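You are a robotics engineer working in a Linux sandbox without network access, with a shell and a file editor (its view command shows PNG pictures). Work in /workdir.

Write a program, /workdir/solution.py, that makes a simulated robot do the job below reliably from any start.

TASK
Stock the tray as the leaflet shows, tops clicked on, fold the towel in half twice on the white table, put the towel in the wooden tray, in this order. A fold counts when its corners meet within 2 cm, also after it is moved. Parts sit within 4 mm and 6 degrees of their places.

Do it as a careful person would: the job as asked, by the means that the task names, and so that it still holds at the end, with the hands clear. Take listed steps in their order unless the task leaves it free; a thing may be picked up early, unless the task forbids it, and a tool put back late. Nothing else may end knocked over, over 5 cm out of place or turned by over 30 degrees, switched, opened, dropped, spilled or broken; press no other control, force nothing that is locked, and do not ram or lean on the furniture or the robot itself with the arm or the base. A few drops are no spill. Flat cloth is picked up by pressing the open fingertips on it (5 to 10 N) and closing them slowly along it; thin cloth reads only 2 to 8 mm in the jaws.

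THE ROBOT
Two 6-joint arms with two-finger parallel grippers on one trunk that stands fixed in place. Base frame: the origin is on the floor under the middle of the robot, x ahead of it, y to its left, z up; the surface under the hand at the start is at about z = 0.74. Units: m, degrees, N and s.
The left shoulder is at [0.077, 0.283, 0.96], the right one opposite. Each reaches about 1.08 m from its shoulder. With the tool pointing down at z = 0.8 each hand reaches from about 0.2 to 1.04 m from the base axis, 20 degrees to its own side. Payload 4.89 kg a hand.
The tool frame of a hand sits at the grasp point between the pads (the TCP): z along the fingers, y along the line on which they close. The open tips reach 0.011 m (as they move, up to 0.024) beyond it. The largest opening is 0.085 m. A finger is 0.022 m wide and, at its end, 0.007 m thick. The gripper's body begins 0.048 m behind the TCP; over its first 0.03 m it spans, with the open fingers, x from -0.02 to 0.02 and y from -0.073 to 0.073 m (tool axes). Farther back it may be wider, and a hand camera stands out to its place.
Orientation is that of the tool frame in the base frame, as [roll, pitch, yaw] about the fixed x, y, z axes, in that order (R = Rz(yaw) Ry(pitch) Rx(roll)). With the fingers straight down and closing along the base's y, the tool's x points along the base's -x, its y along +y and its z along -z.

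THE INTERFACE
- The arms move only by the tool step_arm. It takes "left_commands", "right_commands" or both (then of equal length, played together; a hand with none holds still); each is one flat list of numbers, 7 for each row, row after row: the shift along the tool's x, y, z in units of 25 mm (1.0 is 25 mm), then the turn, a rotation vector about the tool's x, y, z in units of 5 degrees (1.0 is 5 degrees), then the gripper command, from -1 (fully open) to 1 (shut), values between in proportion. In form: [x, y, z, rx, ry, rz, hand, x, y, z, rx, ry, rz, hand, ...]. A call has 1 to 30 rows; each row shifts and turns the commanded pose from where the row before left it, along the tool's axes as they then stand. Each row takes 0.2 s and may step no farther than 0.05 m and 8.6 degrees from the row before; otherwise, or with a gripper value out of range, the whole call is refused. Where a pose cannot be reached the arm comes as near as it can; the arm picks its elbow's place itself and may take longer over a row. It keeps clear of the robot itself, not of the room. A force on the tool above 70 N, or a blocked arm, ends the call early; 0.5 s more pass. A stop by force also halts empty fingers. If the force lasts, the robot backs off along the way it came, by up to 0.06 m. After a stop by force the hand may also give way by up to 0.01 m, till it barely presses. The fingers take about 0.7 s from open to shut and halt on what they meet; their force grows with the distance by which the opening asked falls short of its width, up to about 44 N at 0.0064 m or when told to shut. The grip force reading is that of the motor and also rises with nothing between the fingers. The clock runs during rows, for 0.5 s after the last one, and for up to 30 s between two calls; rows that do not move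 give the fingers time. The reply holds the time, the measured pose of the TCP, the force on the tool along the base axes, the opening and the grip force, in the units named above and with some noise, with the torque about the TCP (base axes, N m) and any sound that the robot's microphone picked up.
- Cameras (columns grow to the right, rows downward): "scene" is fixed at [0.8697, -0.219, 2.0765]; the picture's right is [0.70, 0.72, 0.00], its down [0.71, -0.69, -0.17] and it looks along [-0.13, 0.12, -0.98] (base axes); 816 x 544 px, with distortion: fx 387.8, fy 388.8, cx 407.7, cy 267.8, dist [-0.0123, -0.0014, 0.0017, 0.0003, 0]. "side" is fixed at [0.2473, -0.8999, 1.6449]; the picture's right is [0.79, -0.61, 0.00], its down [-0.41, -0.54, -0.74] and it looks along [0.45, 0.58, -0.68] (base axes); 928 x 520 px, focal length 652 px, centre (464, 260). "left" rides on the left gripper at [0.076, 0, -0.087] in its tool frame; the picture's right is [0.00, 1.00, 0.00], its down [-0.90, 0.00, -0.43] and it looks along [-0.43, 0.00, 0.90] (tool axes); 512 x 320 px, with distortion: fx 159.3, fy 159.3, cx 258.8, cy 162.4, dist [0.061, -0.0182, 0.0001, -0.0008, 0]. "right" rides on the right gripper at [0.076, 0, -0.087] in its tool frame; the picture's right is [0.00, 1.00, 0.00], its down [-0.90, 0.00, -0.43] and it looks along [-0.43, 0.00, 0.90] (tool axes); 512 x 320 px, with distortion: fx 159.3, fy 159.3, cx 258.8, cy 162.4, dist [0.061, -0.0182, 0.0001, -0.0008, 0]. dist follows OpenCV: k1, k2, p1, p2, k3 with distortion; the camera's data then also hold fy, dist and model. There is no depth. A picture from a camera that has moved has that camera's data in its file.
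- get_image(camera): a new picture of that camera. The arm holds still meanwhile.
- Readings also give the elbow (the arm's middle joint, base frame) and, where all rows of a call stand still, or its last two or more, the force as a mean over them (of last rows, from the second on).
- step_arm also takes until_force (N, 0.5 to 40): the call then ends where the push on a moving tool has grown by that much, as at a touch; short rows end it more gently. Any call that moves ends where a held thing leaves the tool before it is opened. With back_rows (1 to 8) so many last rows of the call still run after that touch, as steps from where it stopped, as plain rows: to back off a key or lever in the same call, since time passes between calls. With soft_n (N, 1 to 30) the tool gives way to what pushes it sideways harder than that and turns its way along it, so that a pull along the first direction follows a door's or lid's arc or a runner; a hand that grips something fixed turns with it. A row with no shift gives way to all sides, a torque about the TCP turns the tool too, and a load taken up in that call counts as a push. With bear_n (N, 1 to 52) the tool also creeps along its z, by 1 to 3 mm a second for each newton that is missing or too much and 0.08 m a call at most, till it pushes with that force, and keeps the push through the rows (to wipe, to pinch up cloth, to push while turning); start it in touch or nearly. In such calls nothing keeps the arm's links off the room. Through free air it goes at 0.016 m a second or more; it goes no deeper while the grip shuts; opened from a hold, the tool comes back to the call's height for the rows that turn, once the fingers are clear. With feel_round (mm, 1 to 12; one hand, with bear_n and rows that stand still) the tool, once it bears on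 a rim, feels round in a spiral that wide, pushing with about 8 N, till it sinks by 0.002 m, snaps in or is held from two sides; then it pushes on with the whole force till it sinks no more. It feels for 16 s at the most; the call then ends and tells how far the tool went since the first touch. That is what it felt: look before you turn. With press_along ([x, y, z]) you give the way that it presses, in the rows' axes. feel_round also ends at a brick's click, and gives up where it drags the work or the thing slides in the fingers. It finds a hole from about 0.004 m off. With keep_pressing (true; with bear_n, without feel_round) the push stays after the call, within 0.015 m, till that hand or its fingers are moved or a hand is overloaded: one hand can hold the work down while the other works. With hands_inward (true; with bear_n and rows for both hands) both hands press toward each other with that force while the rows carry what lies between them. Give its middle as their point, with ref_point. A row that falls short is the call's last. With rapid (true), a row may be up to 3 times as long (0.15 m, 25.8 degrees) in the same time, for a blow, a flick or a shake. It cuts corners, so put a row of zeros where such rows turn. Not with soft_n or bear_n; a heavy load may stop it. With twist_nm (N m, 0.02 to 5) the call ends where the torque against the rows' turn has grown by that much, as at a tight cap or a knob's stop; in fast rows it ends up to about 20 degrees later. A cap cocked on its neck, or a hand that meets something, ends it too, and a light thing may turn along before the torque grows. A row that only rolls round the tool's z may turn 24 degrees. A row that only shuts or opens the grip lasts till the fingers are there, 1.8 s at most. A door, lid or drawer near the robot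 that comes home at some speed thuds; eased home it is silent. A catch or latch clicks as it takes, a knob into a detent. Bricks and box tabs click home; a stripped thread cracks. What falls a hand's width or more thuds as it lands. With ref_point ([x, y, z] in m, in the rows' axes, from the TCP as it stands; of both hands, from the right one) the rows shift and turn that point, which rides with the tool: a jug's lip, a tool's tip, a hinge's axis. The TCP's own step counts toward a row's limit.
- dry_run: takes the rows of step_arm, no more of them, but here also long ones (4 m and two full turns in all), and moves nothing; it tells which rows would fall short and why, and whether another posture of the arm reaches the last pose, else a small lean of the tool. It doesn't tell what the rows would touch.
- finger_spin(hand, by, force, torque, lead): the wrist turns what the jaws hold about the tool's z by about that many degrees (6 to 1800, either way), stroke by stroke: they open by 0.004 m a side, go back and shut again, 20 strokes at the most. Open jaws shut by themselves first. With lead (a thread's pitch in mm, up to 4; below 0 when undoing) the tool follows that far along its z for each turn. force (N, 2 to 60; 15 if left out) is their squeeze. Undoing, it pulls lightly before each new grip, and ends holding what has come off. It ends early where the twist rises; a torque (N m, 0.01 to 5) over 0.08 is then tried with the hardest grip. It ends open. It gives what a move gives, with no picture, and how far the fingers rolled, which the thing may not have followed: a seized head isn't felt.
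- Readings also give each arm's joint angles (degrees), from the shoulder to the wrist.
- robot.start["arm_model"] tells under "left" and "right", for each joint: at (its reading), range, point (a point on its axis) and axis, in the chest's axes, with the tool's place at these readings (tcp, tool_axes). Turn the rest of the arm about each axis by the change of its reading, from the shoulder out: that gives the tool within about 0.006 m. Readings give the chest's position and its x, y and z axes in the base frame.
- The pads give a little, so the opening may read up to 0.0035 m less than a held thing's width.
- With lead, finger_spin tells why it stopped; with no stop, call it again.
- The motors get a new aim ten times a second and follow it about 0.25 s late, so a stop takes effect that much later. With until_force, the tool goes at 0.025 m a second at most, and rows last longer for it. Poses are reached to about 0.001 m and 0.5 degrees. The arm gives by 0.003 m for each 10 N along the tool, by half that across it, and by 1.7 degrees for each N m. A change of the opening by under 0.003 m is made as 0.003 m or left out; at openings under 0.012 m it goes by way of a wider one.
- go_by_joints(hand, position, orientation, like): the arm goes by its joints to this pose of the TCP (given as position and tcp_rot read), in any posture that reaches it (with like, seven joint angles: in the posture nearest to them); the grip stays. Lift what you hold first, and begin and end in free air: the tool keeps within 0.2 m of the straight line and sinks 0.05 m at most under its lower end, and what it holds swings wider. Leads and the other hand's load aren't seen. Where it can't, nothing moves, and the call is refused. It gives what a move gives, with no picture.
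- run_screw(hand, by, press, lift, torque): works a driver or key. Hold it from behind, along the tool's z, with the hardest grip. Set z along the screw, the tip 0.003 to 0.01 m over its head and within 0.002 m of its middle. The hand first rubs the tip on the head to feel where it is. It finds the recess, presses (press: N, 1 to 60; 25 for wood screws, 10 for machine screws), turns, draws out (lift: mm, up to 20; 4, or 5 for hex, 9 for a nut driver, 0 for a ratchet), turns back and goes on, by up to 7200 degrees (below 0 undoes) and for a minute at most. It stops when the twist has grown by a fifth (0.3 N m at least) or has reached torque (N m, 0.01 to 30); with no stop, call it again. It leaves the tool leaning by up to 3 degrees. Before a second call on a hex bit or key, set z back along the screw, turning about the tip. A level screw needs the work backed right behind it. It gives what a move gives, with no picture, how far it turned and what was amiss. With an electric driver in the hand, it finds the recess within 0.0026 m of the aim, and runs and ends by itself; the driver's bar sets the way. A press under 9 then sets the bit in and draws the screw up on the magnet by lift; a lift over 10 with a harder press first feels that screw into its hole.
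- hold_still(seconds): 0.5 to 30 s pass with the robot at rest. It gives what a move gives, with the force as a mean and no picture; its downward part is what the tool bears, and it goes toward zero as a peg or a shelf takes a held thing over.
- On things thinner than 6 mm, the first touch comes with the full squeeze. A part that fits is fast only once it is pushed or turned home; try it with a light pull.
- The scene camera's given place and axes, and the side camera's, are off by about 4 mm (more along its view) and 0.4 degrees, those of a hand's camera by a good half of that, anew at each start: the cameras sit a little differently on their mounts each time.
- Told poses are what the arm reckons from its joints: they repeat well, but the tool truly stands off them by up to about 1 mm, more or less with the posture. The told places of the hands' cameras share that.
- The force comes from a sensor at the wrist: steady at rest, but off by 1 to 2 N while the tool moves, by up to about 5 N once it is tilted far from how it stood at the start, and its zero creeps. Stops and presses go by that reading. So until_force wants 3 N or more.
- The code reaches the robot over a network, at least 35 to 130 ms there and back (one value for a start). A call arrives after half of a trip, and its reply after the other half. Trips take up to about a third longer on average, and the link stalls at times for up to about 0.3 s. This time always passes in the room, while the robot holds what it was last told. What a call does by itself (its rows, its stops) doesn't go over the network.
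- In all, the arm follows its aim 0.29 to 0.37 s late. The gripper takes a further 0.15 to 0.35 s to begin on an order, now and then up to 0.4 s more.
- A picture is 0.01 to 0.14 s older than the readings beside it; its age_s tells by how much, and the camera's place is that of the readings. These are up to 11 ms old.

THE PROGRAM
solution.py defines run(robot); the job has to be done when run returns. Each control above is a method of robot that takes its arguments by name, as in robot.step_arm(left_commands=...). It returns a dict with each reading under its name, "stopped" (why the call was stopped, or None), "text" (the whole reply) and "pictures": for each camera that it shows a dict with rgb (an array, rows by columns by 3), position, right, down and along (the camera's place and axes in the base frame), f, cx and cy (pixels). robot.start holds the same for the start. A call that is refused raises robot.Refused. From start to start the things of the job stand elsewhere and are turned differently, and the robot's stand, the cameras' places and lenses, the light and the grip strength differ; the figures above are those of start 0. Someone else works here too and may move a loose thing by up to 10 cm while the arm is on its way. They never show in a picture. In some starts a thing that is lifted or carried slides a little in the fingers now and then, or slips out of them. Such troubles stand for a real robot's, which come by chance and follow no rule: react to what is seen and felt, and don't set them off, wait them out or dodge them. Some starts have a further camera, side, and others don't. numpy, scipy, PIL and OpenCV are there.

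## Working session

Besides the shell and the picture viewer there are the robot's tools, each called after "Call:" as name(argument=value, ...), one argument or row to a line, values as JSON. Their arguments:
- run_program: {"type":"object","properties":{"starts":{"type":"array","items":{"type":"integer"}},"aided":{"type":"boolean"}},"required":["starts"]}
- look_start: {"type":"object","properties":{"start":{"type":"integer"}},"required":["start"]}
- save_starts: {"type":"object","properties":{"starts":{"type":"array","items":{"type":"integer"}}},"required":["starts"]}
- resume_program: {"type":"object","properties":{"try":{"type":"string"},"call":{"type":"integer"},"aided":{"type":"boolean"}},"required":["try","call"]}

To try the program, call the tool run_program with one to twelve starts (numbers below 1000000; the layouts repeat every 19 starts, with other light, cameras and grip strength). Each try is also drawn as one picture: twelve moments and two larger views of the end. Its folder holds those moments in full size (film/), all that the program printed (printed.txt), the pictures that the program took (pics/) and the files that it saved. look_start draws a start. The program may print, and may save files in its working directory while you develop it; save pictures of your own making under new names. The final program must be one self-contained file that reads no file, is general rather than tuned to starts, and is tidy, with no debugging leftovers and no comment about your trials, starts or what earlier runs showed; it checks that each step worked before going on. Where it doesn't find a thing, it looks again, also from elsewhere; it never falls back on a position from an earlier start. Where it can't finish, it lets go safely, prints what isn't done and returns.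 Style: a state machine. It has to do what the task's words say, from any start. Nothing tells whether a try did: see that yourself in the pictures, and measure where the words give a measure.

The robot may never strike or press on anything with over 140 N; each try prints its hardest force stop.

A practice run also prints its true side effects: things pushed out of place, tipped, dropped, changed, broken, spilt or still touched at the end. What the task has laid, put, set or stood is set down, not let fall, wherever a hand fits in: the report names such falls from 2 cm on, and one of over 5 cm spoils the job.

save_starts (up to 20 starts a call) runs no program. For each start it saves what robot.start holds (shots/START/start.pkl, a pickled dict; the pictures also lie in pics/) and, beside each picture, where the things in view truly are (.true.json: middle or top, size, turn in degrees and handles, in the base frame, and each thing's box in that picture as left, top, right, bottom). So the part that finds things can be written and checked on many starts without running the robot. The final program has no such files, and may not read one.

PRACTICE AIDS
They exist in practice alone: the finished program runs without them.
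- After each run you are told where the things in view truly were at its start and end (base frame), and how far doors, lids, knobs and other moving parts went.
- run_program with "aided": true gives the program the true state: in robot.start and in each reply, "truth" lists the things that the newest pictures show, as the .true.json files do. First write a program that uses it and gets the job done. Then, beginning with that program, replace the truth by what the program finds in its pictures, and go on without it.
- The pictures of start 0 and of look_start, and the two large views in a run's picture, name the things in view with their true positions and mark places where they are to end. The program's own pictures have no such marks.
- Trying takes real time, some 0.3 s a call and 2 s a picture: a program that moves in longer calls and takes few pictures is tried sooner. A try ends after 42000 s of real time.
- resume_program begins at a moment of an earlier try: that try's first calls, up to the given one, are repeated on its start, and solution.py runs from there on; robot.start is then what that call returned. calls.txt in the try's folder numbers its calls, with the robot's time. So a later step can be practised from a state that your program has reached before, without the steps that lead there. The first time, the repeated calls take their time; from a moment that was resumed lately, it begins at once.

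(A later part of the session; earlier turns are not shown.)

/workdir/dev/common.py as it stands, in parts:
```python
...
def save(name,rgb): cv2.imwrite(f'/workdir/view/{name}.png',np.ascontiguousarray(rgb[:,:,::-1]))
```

```bash
cd /workdir && cmp solution.py dev/final_v1.py && echo same && wc -l solution.py && ls runs/031_start100 && ls runs/031_start100/pics | wc -l && cat runs/031_start100/printed.txt | head -80
```

```text
same
2120 solution.py
calls.txt
film
film.png
pics
printed.txt
solution.py
1024
the top is not in the jaws
no corner of the towel could be taken
the towel's side stays tucked in
the towel got away on its way (stopped in row 18 (left hand): the held thing left the tool; the commanded pose is now the measured one)
the towel's near edge does not lie as it should
the towel got away on its way (stopped in row 15 (right hand): the held thing left the tool; the commanded pose is now the measured one)
the towel got away on its way (stopped in row 15 (right hand): the held thing left the tool; the commanded pose is now the measured one)
the towel's near edge does not lie as it should
the hands do not hold a short edge of the towel
the towel's third corner did not come up in the jaws
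the towel's side stays tucked in
the towel's near edge does not lie as it should
the towel's side stays tucked in
the towel fell from the jaws
the towel's side stays tucked in
the towel does not slide to the table's edge
the towel got away on its way (None)
the towel does not come to lie flat
the towel's near edge does not lie as it should
the towel got away on its way (None)
the towel's side stays tucked in
the towel got away on its way (stopped in row 10 (left hand): the held thing left the tool; the commanded pose is now the measured one)
the towel does not slide to the table's edge
the towel's side stays tucked in
the towel does not come to lie flat
the towel got away on its way (stopped in row 15 (right hand): the held thing left the tool; the commanded pose is now the measured one)
Not done: a fold of the towel, a fold of the towel, the towel in the tray
```

```bash
cd /workdir && python - <<'E'
from PIL import Image
import glob
names=['610_right','712_left','1182_left','1560_right','1876_right','2067_left']
ims=[]
for n in names:
    f=glob.glob(f'runs/031_start100/pics/*{n}.png')
    print(n,f)
    ims.append(Image.open(f[0]).convert('RGB').resize((768,480),Image.LANCZOS))
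W=Image.new('RGB',(768*2,480*3))
for i,im in enumerate(ims): W.paste(im,((i%2)*768,(i//2)*480))
W.save('view/out.png')
E
```

```text
610_right ['runs/031_start100/pics/610_right.png']
712_left ['runs/031_start100/pics/712_left.png']
1182_left ['runs/031_start100/pics/1182_left.png']
1560_right ['runs/031_start100/pics/1560_right.png']
1876_right ['runs/031_start100/pics/1876_right.png']
2067_left ['runs/031_start100/pics/2067_left.png']
```

View /workdir/view/out.png

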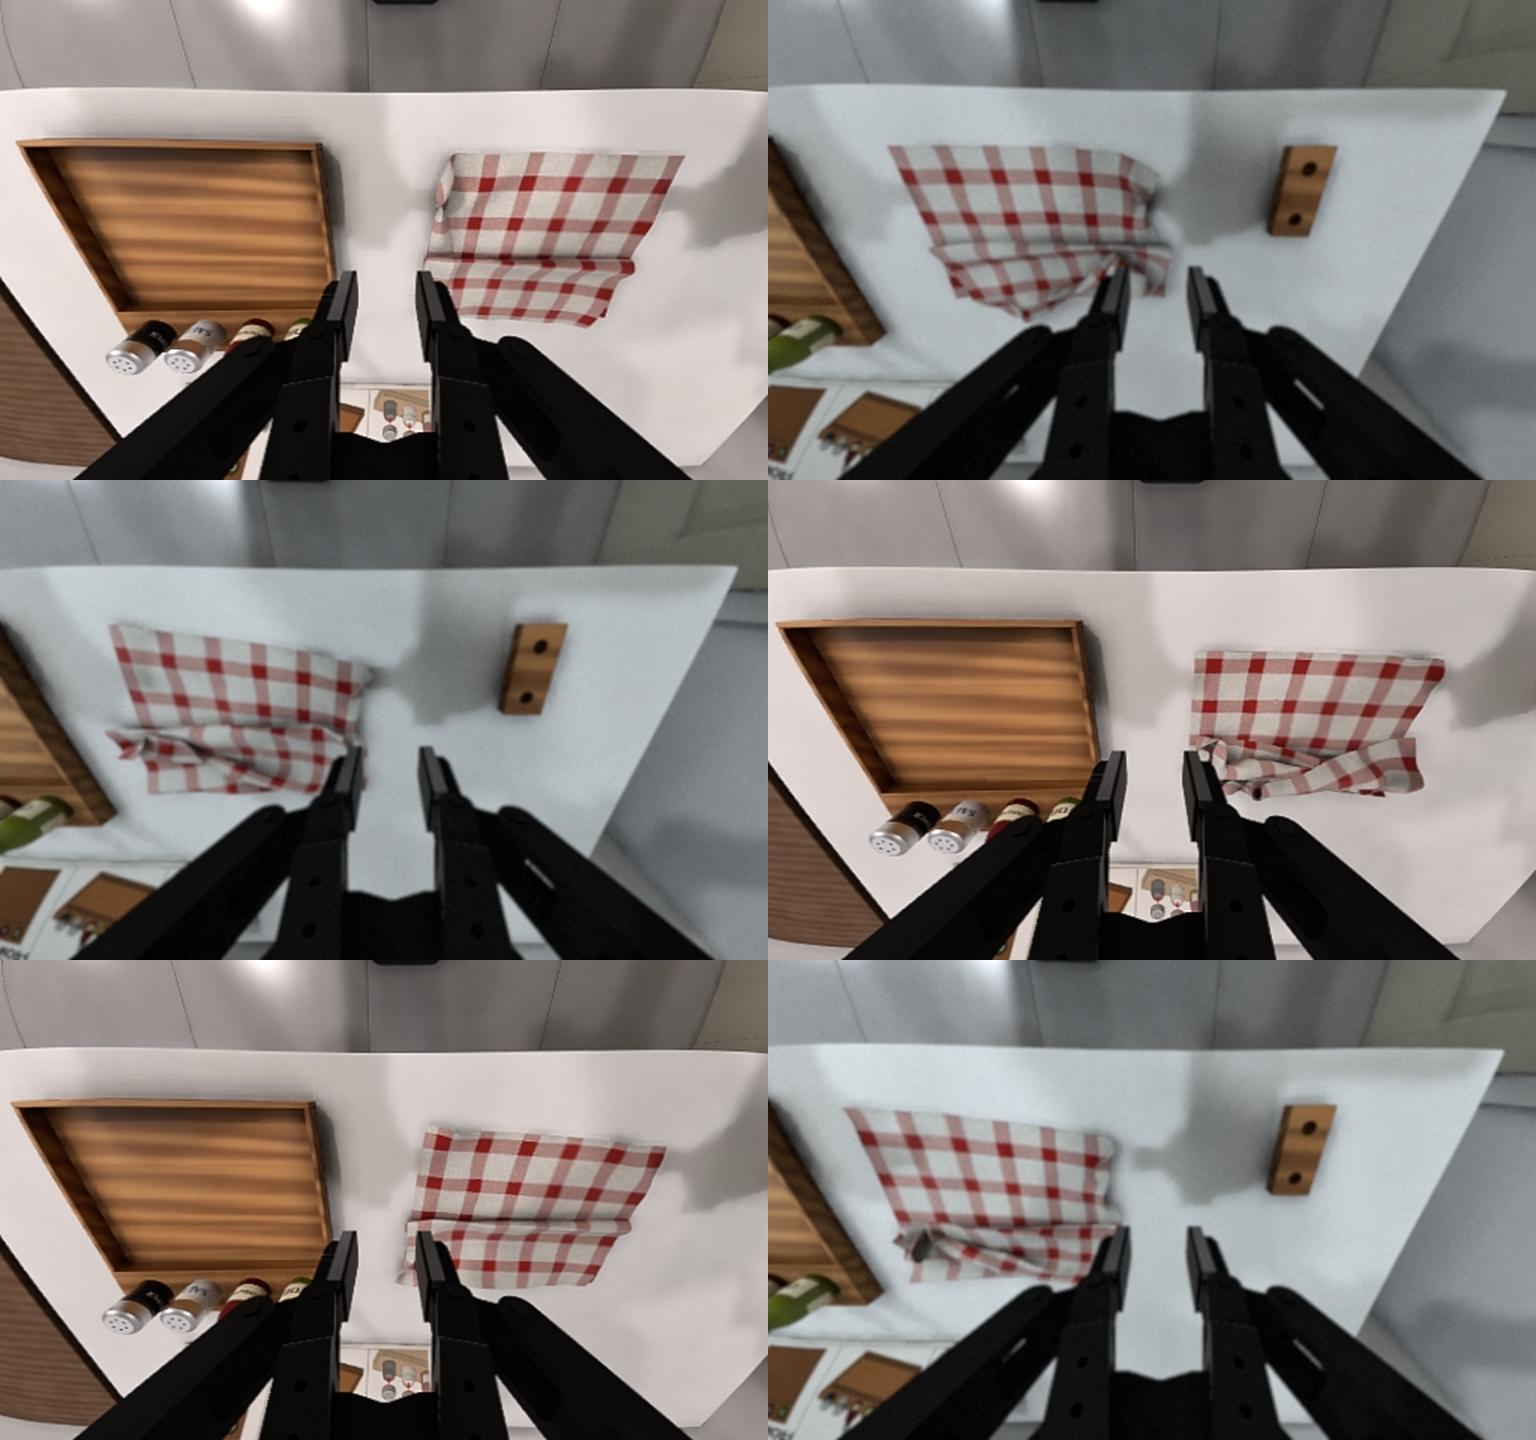

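```bash
cd /workdir && python - <<'E'
from PIL import Image
names=[('610_right',(300,130)),('712_left',(245,130)),('1182_left',(235,140)),('1560_right',(435,135)),('1876_right',(290,135)),('2067_left',(220,140))]
W=Image.new('RGB',(520*3,520*2))
for i,(n,(x,y)) in enumerate(names):
    im=Image.open(f'runs/031_start100/pics/{n}.png').convert('RGB').crop((x-52,y-42,x+52,y+62)).resize((520,520),Image.BICUBIC)
    W.paste(im,((i%3)*520,(i//3)*520))
W.save('view/out.png')
E
head -5 runs/031_start100/calls.txt; grep -n -i -E "force|blocked" runs/031_start100/calls.txt | cut -c1-220 | grep -v until_force | head -20; wc -l runs/031_start100/calls.txt
```

```text
1 2.5 s step_arm
2 2.6 s get_image
3 4.5 s get_image
4 7.9 s step_arm
5 9.2 s step_arm
2102 runs/031_start100/calls.txt
```

View /workdir/view/out.png

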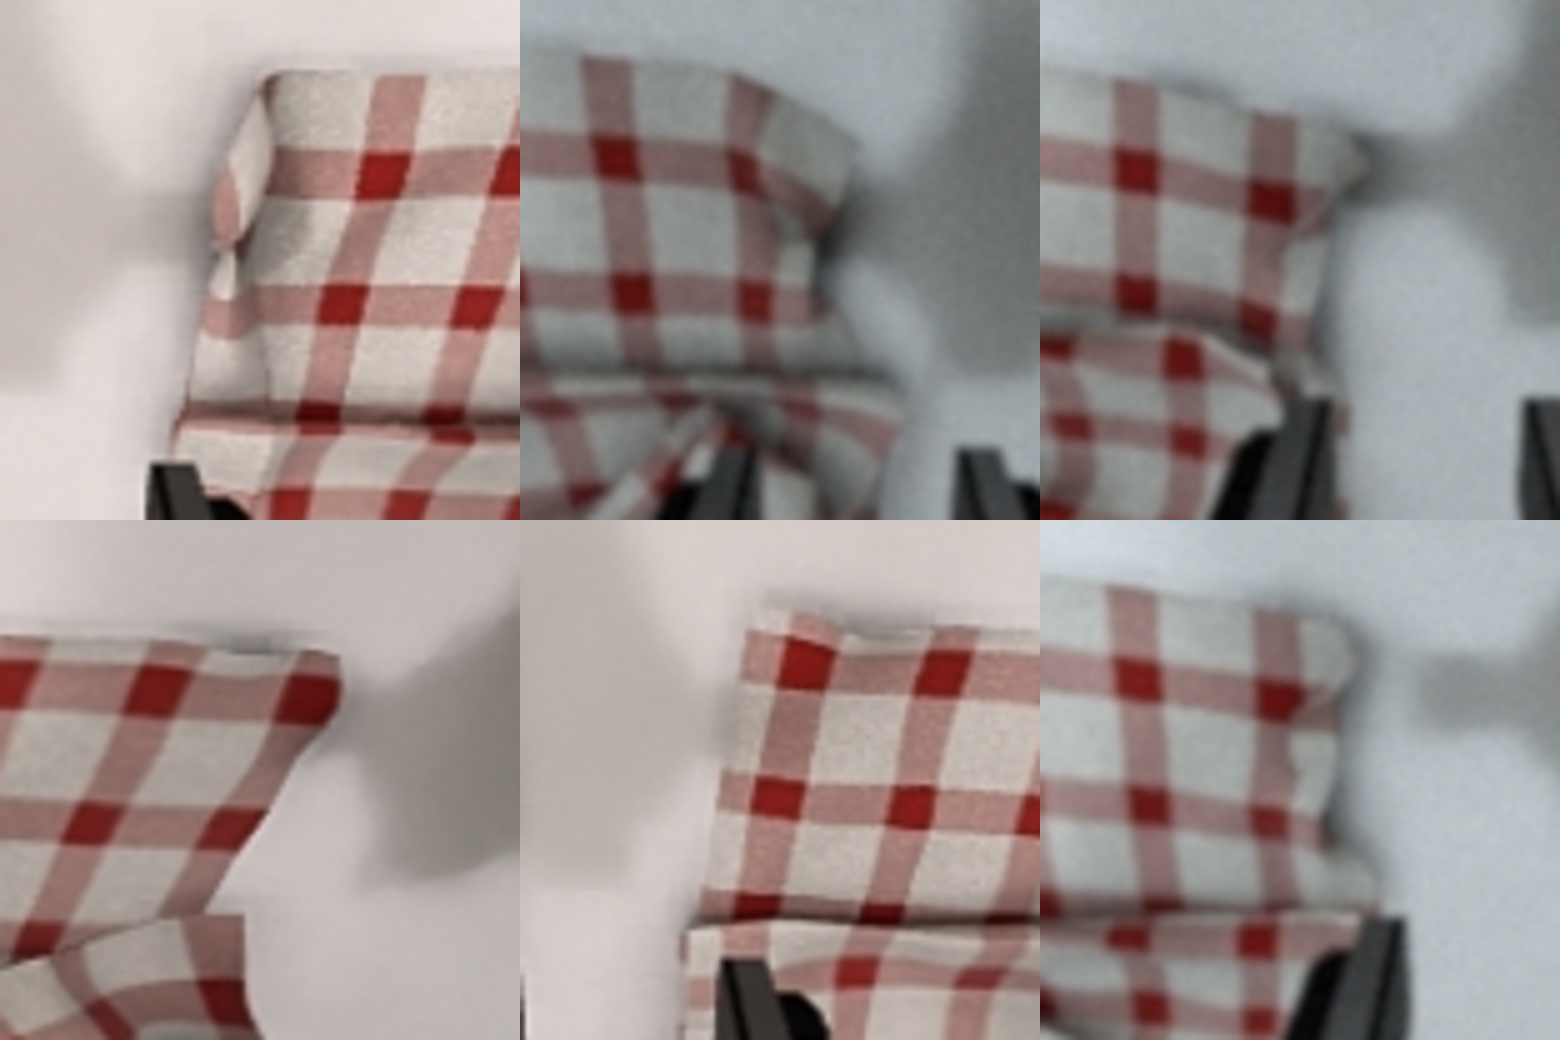

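```bash
cd /workdir && cmp solution.py runs/031_start100/solution.py && echo "identical to the program of the last run"; python -m py_compile solution.py && echo compiles; grep -n -E "^\s*(import|from) " solution.py; echo ---; grep -n -i -E "open\(|imwrite|imread|pickle|np\.save|np\.load|\.save\(|truth|debug|TODO|trial|start [0-9]|run [0-9]|earlier run|os\.|sleep" solution.py; echo ---; grep -n "print(" solution.py; echo ---; sed -n 1,25p solution.py; echo ...; tail -90 solution.py; python -m pyflakes solution.py 2>&1 | head
```

```text
identical to the program of the last run
compiles
6:import copy
7:import re
8:from collections import Counter
9:from dataclasses import dataclass
10:from itertools import product
12:import cv2
13:import numpy as np
14:from scipy.ndimage import gaussian_filter1d
15:from scipy.optimize import least_squares
16:from scipy.sparse import coo_matrix, csgraph
17:from scipy.spatial import cKDTree
18:from scipy.spatial.transform import Rotation, Slerp
---
---
2098:                print(trouble)
2107:        print("Not done: " + ", ".join(undone + ["the towel in the tray"]))
2116:                print(trouble)
---
"""Stocks the tray as the leaflet shows, folds the towel in half twice and lays it in the tray.

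The job is a state machine: each state is a method of Stocker or Folder that checks its own work and returns the next state.
A state that fails raises Trouble, and Job leads back to one that looks afresh.
"""
import copy
import re
from collections import Counter
from dataclasses import dataclass
from itertools import product

import cv2
import numpy as np
from scipy.ndimage import gaussian_filter1d
from scipy.optimize import least_squares
from scipy.sparse import coo_matrix, csgraph
from scipy.spatial import cKDTree
from scipy.spatial.transform import Rotation, Slerp

HANDS = ("left", "right")
SIDE = {"left": 1.0, "right": -1.0}
OTHER = {"left": "right", "right": "left"}
AHEAD, LEFT, UP = np.eye(3)
OPEN = 0.085
CAMERA = np.array([0.076, 0.0, -0.087])
...
        """The corners that were laid have to lie flat and on those under them."""
        for hand, cloth in self.cloths({hand: corner.point + 0.003 * UP for hand, corner in self.under.items()}).items():
            self.laid[hand] = cloth.uppermost(OUTWARD[hand], cloth.outline(OUTWARD[hand]), self.corners[hand].pattern)
        if any(apart(corner.point, self.under[hand].point) > MEET or corner.flaw > (400 if self.creased(hand) else 70)
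               for hand, corner in self.laid.items()):
            raise Trouble("the corners of the fold do not meet")
        self.folds, self.turns = self.folds + 1, 0
        return self.turn_round if self.folds == 1 else self.take_edge

    def turn_round(self):
        """Turns the once folded towel a quarter round under the fingertips of both hands, so that no limp corner will end on top."""
        left, right = (self.laid[hand].point for hand in HANDS)
        self.open_side = "right" if set(self.laid["right"].pattern) in LIMP else "left"
        skew, way = bearing(left - right) - 90, SIDE[self.open_side]
        middle = (left + right) / 2 + LONG / 4 * heading(skew)
        self.press_on({hand: middle + SIDE[hand] * turn(UP, skew) @ [-0.07 * way, 0.107, 0] for hand in HANDS}, 45 * way)
        poses, shift, stages = {hand: self.rig.pose(hand) for hand in HANDS}, at(self.spot(0.18) - middle, 0), []
        for share in np.linspace(0, 1, 13)[1:]:
            T = turn(UP, -share * (90 * way + skew))
            stages.append({hand: (middle + shift * min(2.5 * share, 1) + T @ (p - middle), T @ R) for hand, (p, R) in poses.items()})
        self.both(*stages, pace=0.4, bear_n=4, rest=1)
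        return self.take_edge

    def stow(self):
        """Carries the towel to the tray and lays it in, its folded edge first, then draws it straight."""
        goal, hang, floor = self.room.hollow(), SHORT / 2 - 0.02, TRAY_FLOOR - TABLE_Z
        far = goal[0] - self.spot(0)[0] + HOLLOW[0] / 2 - 0.012
        self.carry(self.stage(0.02, 0.09, 60), self.stage(far - 0.05, 0.19, 75), pace=0.4)
        self.lines = {hand: y + goal[1] - np.mean([p[1] for p in self.points.values()]) for hand, y in self.lines.items()}
        self.carry(self.stage(far - 0.05, 0.19, 75), self.stage(far, 0.17, 75), pace=0.4, rest=3)
        self.carry(*(self.stage(far - (hang + 0.01) * np.cos(a), floor + 0.014 + (hang - 0.014) * np.sin(a), 64 + 11 * np.sin(a))
                     for a in np.radians([90, 70, 50, 25, 0])), pace=0.25, rest=1)
        self.let_slide([-0.032, 0, 0.003])
        return self.check_tray

    def check_tray(self):
        """The towel has to lie in the tray's compartment, no larger than it was folded, its uppermost corners on the others."""
        self.both(self.lifted(HANDS, 0.9), pace=0.6)
        self.rig.go("left", PARKED["left"])
        cloth = self.cloths({"right": self.room.hollow() + [-0.04, 0, 0.008]})["right"]
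        corners = {hand: cloth.outline(OUTWARD[hand]) for hand in HANDS}
        size = np.diff(np.percentile(cloth.points, [0.2, 99.8], axis=0), axis=0)[0]
        if np.percentile(self.room.in_hollow(cloth.points @ np.eye(2, 3)), 0.2) < -0.006 or np.abs(size - SIZES[2]).max() > 0.03:
            raise Trouble("the towel does not lie folded in the tray")
        if any(apart(cloth.uppermost(OUTWARD[hand], p, self.laid[hand].pattern).point, p) > 0.018 for hand, p in corners.items()):
            raise Trouble("the towel's corners have come apart in the tray")
        return self.finish

    def finish(self):
        self.travel(OPEN, **PARKED)


# ---------------------------------------------------------------- the whole job

PATIENCE = 24       # troubles borne in the stocking, and as many again with the towel


class Job(Folder):
    def run(self):
        state, troubles, rounds = self.overview, Counter(), Counter()
        while state:
            try:
                rounds[state.__name__] += 1
                if rounds[state.__name__] > {"uncover": 4, "make_room": 8}.get(state.__name__, 200):
                    raise Trouble(f"{state.__name__} does not help")
                state = state()
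            except (Trouble, self.rig.robot.Refused) as trouble:
                print(trouble)
                troubles[bool(self.steps)] += 1
                if troubles[bool(self.steps)] > PATIENCE:
                    return self.give_up()
                state = self.regroup if not self.steps else self.overview if state in (self.overview, self.calibrate) else self.recover

    def give_up(self):
        """Lets go safely and tells what is not done."""
        undone = [f"the {name} for well {well + 1}" for name, well in self.steps] + ["a fold of the towel"] * (2 - self.folds)
        print("Not done: " + ", ".join(undone + ["the towel in the tray"]))
        for hand in HANDS if self.room else ():
            try:
                if self.has(hand):
                    self.set_down(hand)
                elif self.holds(hand):
                    self.lay_heap(hand, self.spot(0.2))
                self.travel(OPEN, **{hand: PARKED[hand]})
            except (Trouble, self.rig.robot.Refused) as trouble:
                print(trouble)


def run(robot):
    Job(robot).run()
python3.13: No module named pyflakes
```

```bash
cd /workdir && for d in $(ls -d runs/031_start* | sort -t t -k3 -n); do if [ "$d" != runs/031_start100 ]; then echo "== $d"; cat $d/printed.txt; fi; done
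```

```text
== runs/031_start93
the pourer has been moved
the pepper did not go into its place
the top is not where it was
a hand did not get where it should (stopped in row 1 (right hand): the held thing left the tool; the commanded pose is now the measured one)
== runs/031_start94
a hand did not get where it should (stopped in row 4 (left hand): the held thing left the tool; the commanded pose is now the measured one)
the pepper is not where it was
the towel got away on its way (out of reach)
the corners of the fold do not meet
== runs/031_start95
== runs/031_start96
the top is not where it was
== runs/031_start97
== runs/031_start98
a hand did not get where it should (stopped in row 17 (left hand): the held thing left the tool; the commanded pose is now the measured one)
== runs/031_start99
the towel fell from the jaws
== runs/031_start101
the towel fell from the jaws
== runs/031_start102
the salt has been moved
== runs/031_start103
the towel's near edge does not lie as it should
== runs/031_start104
```

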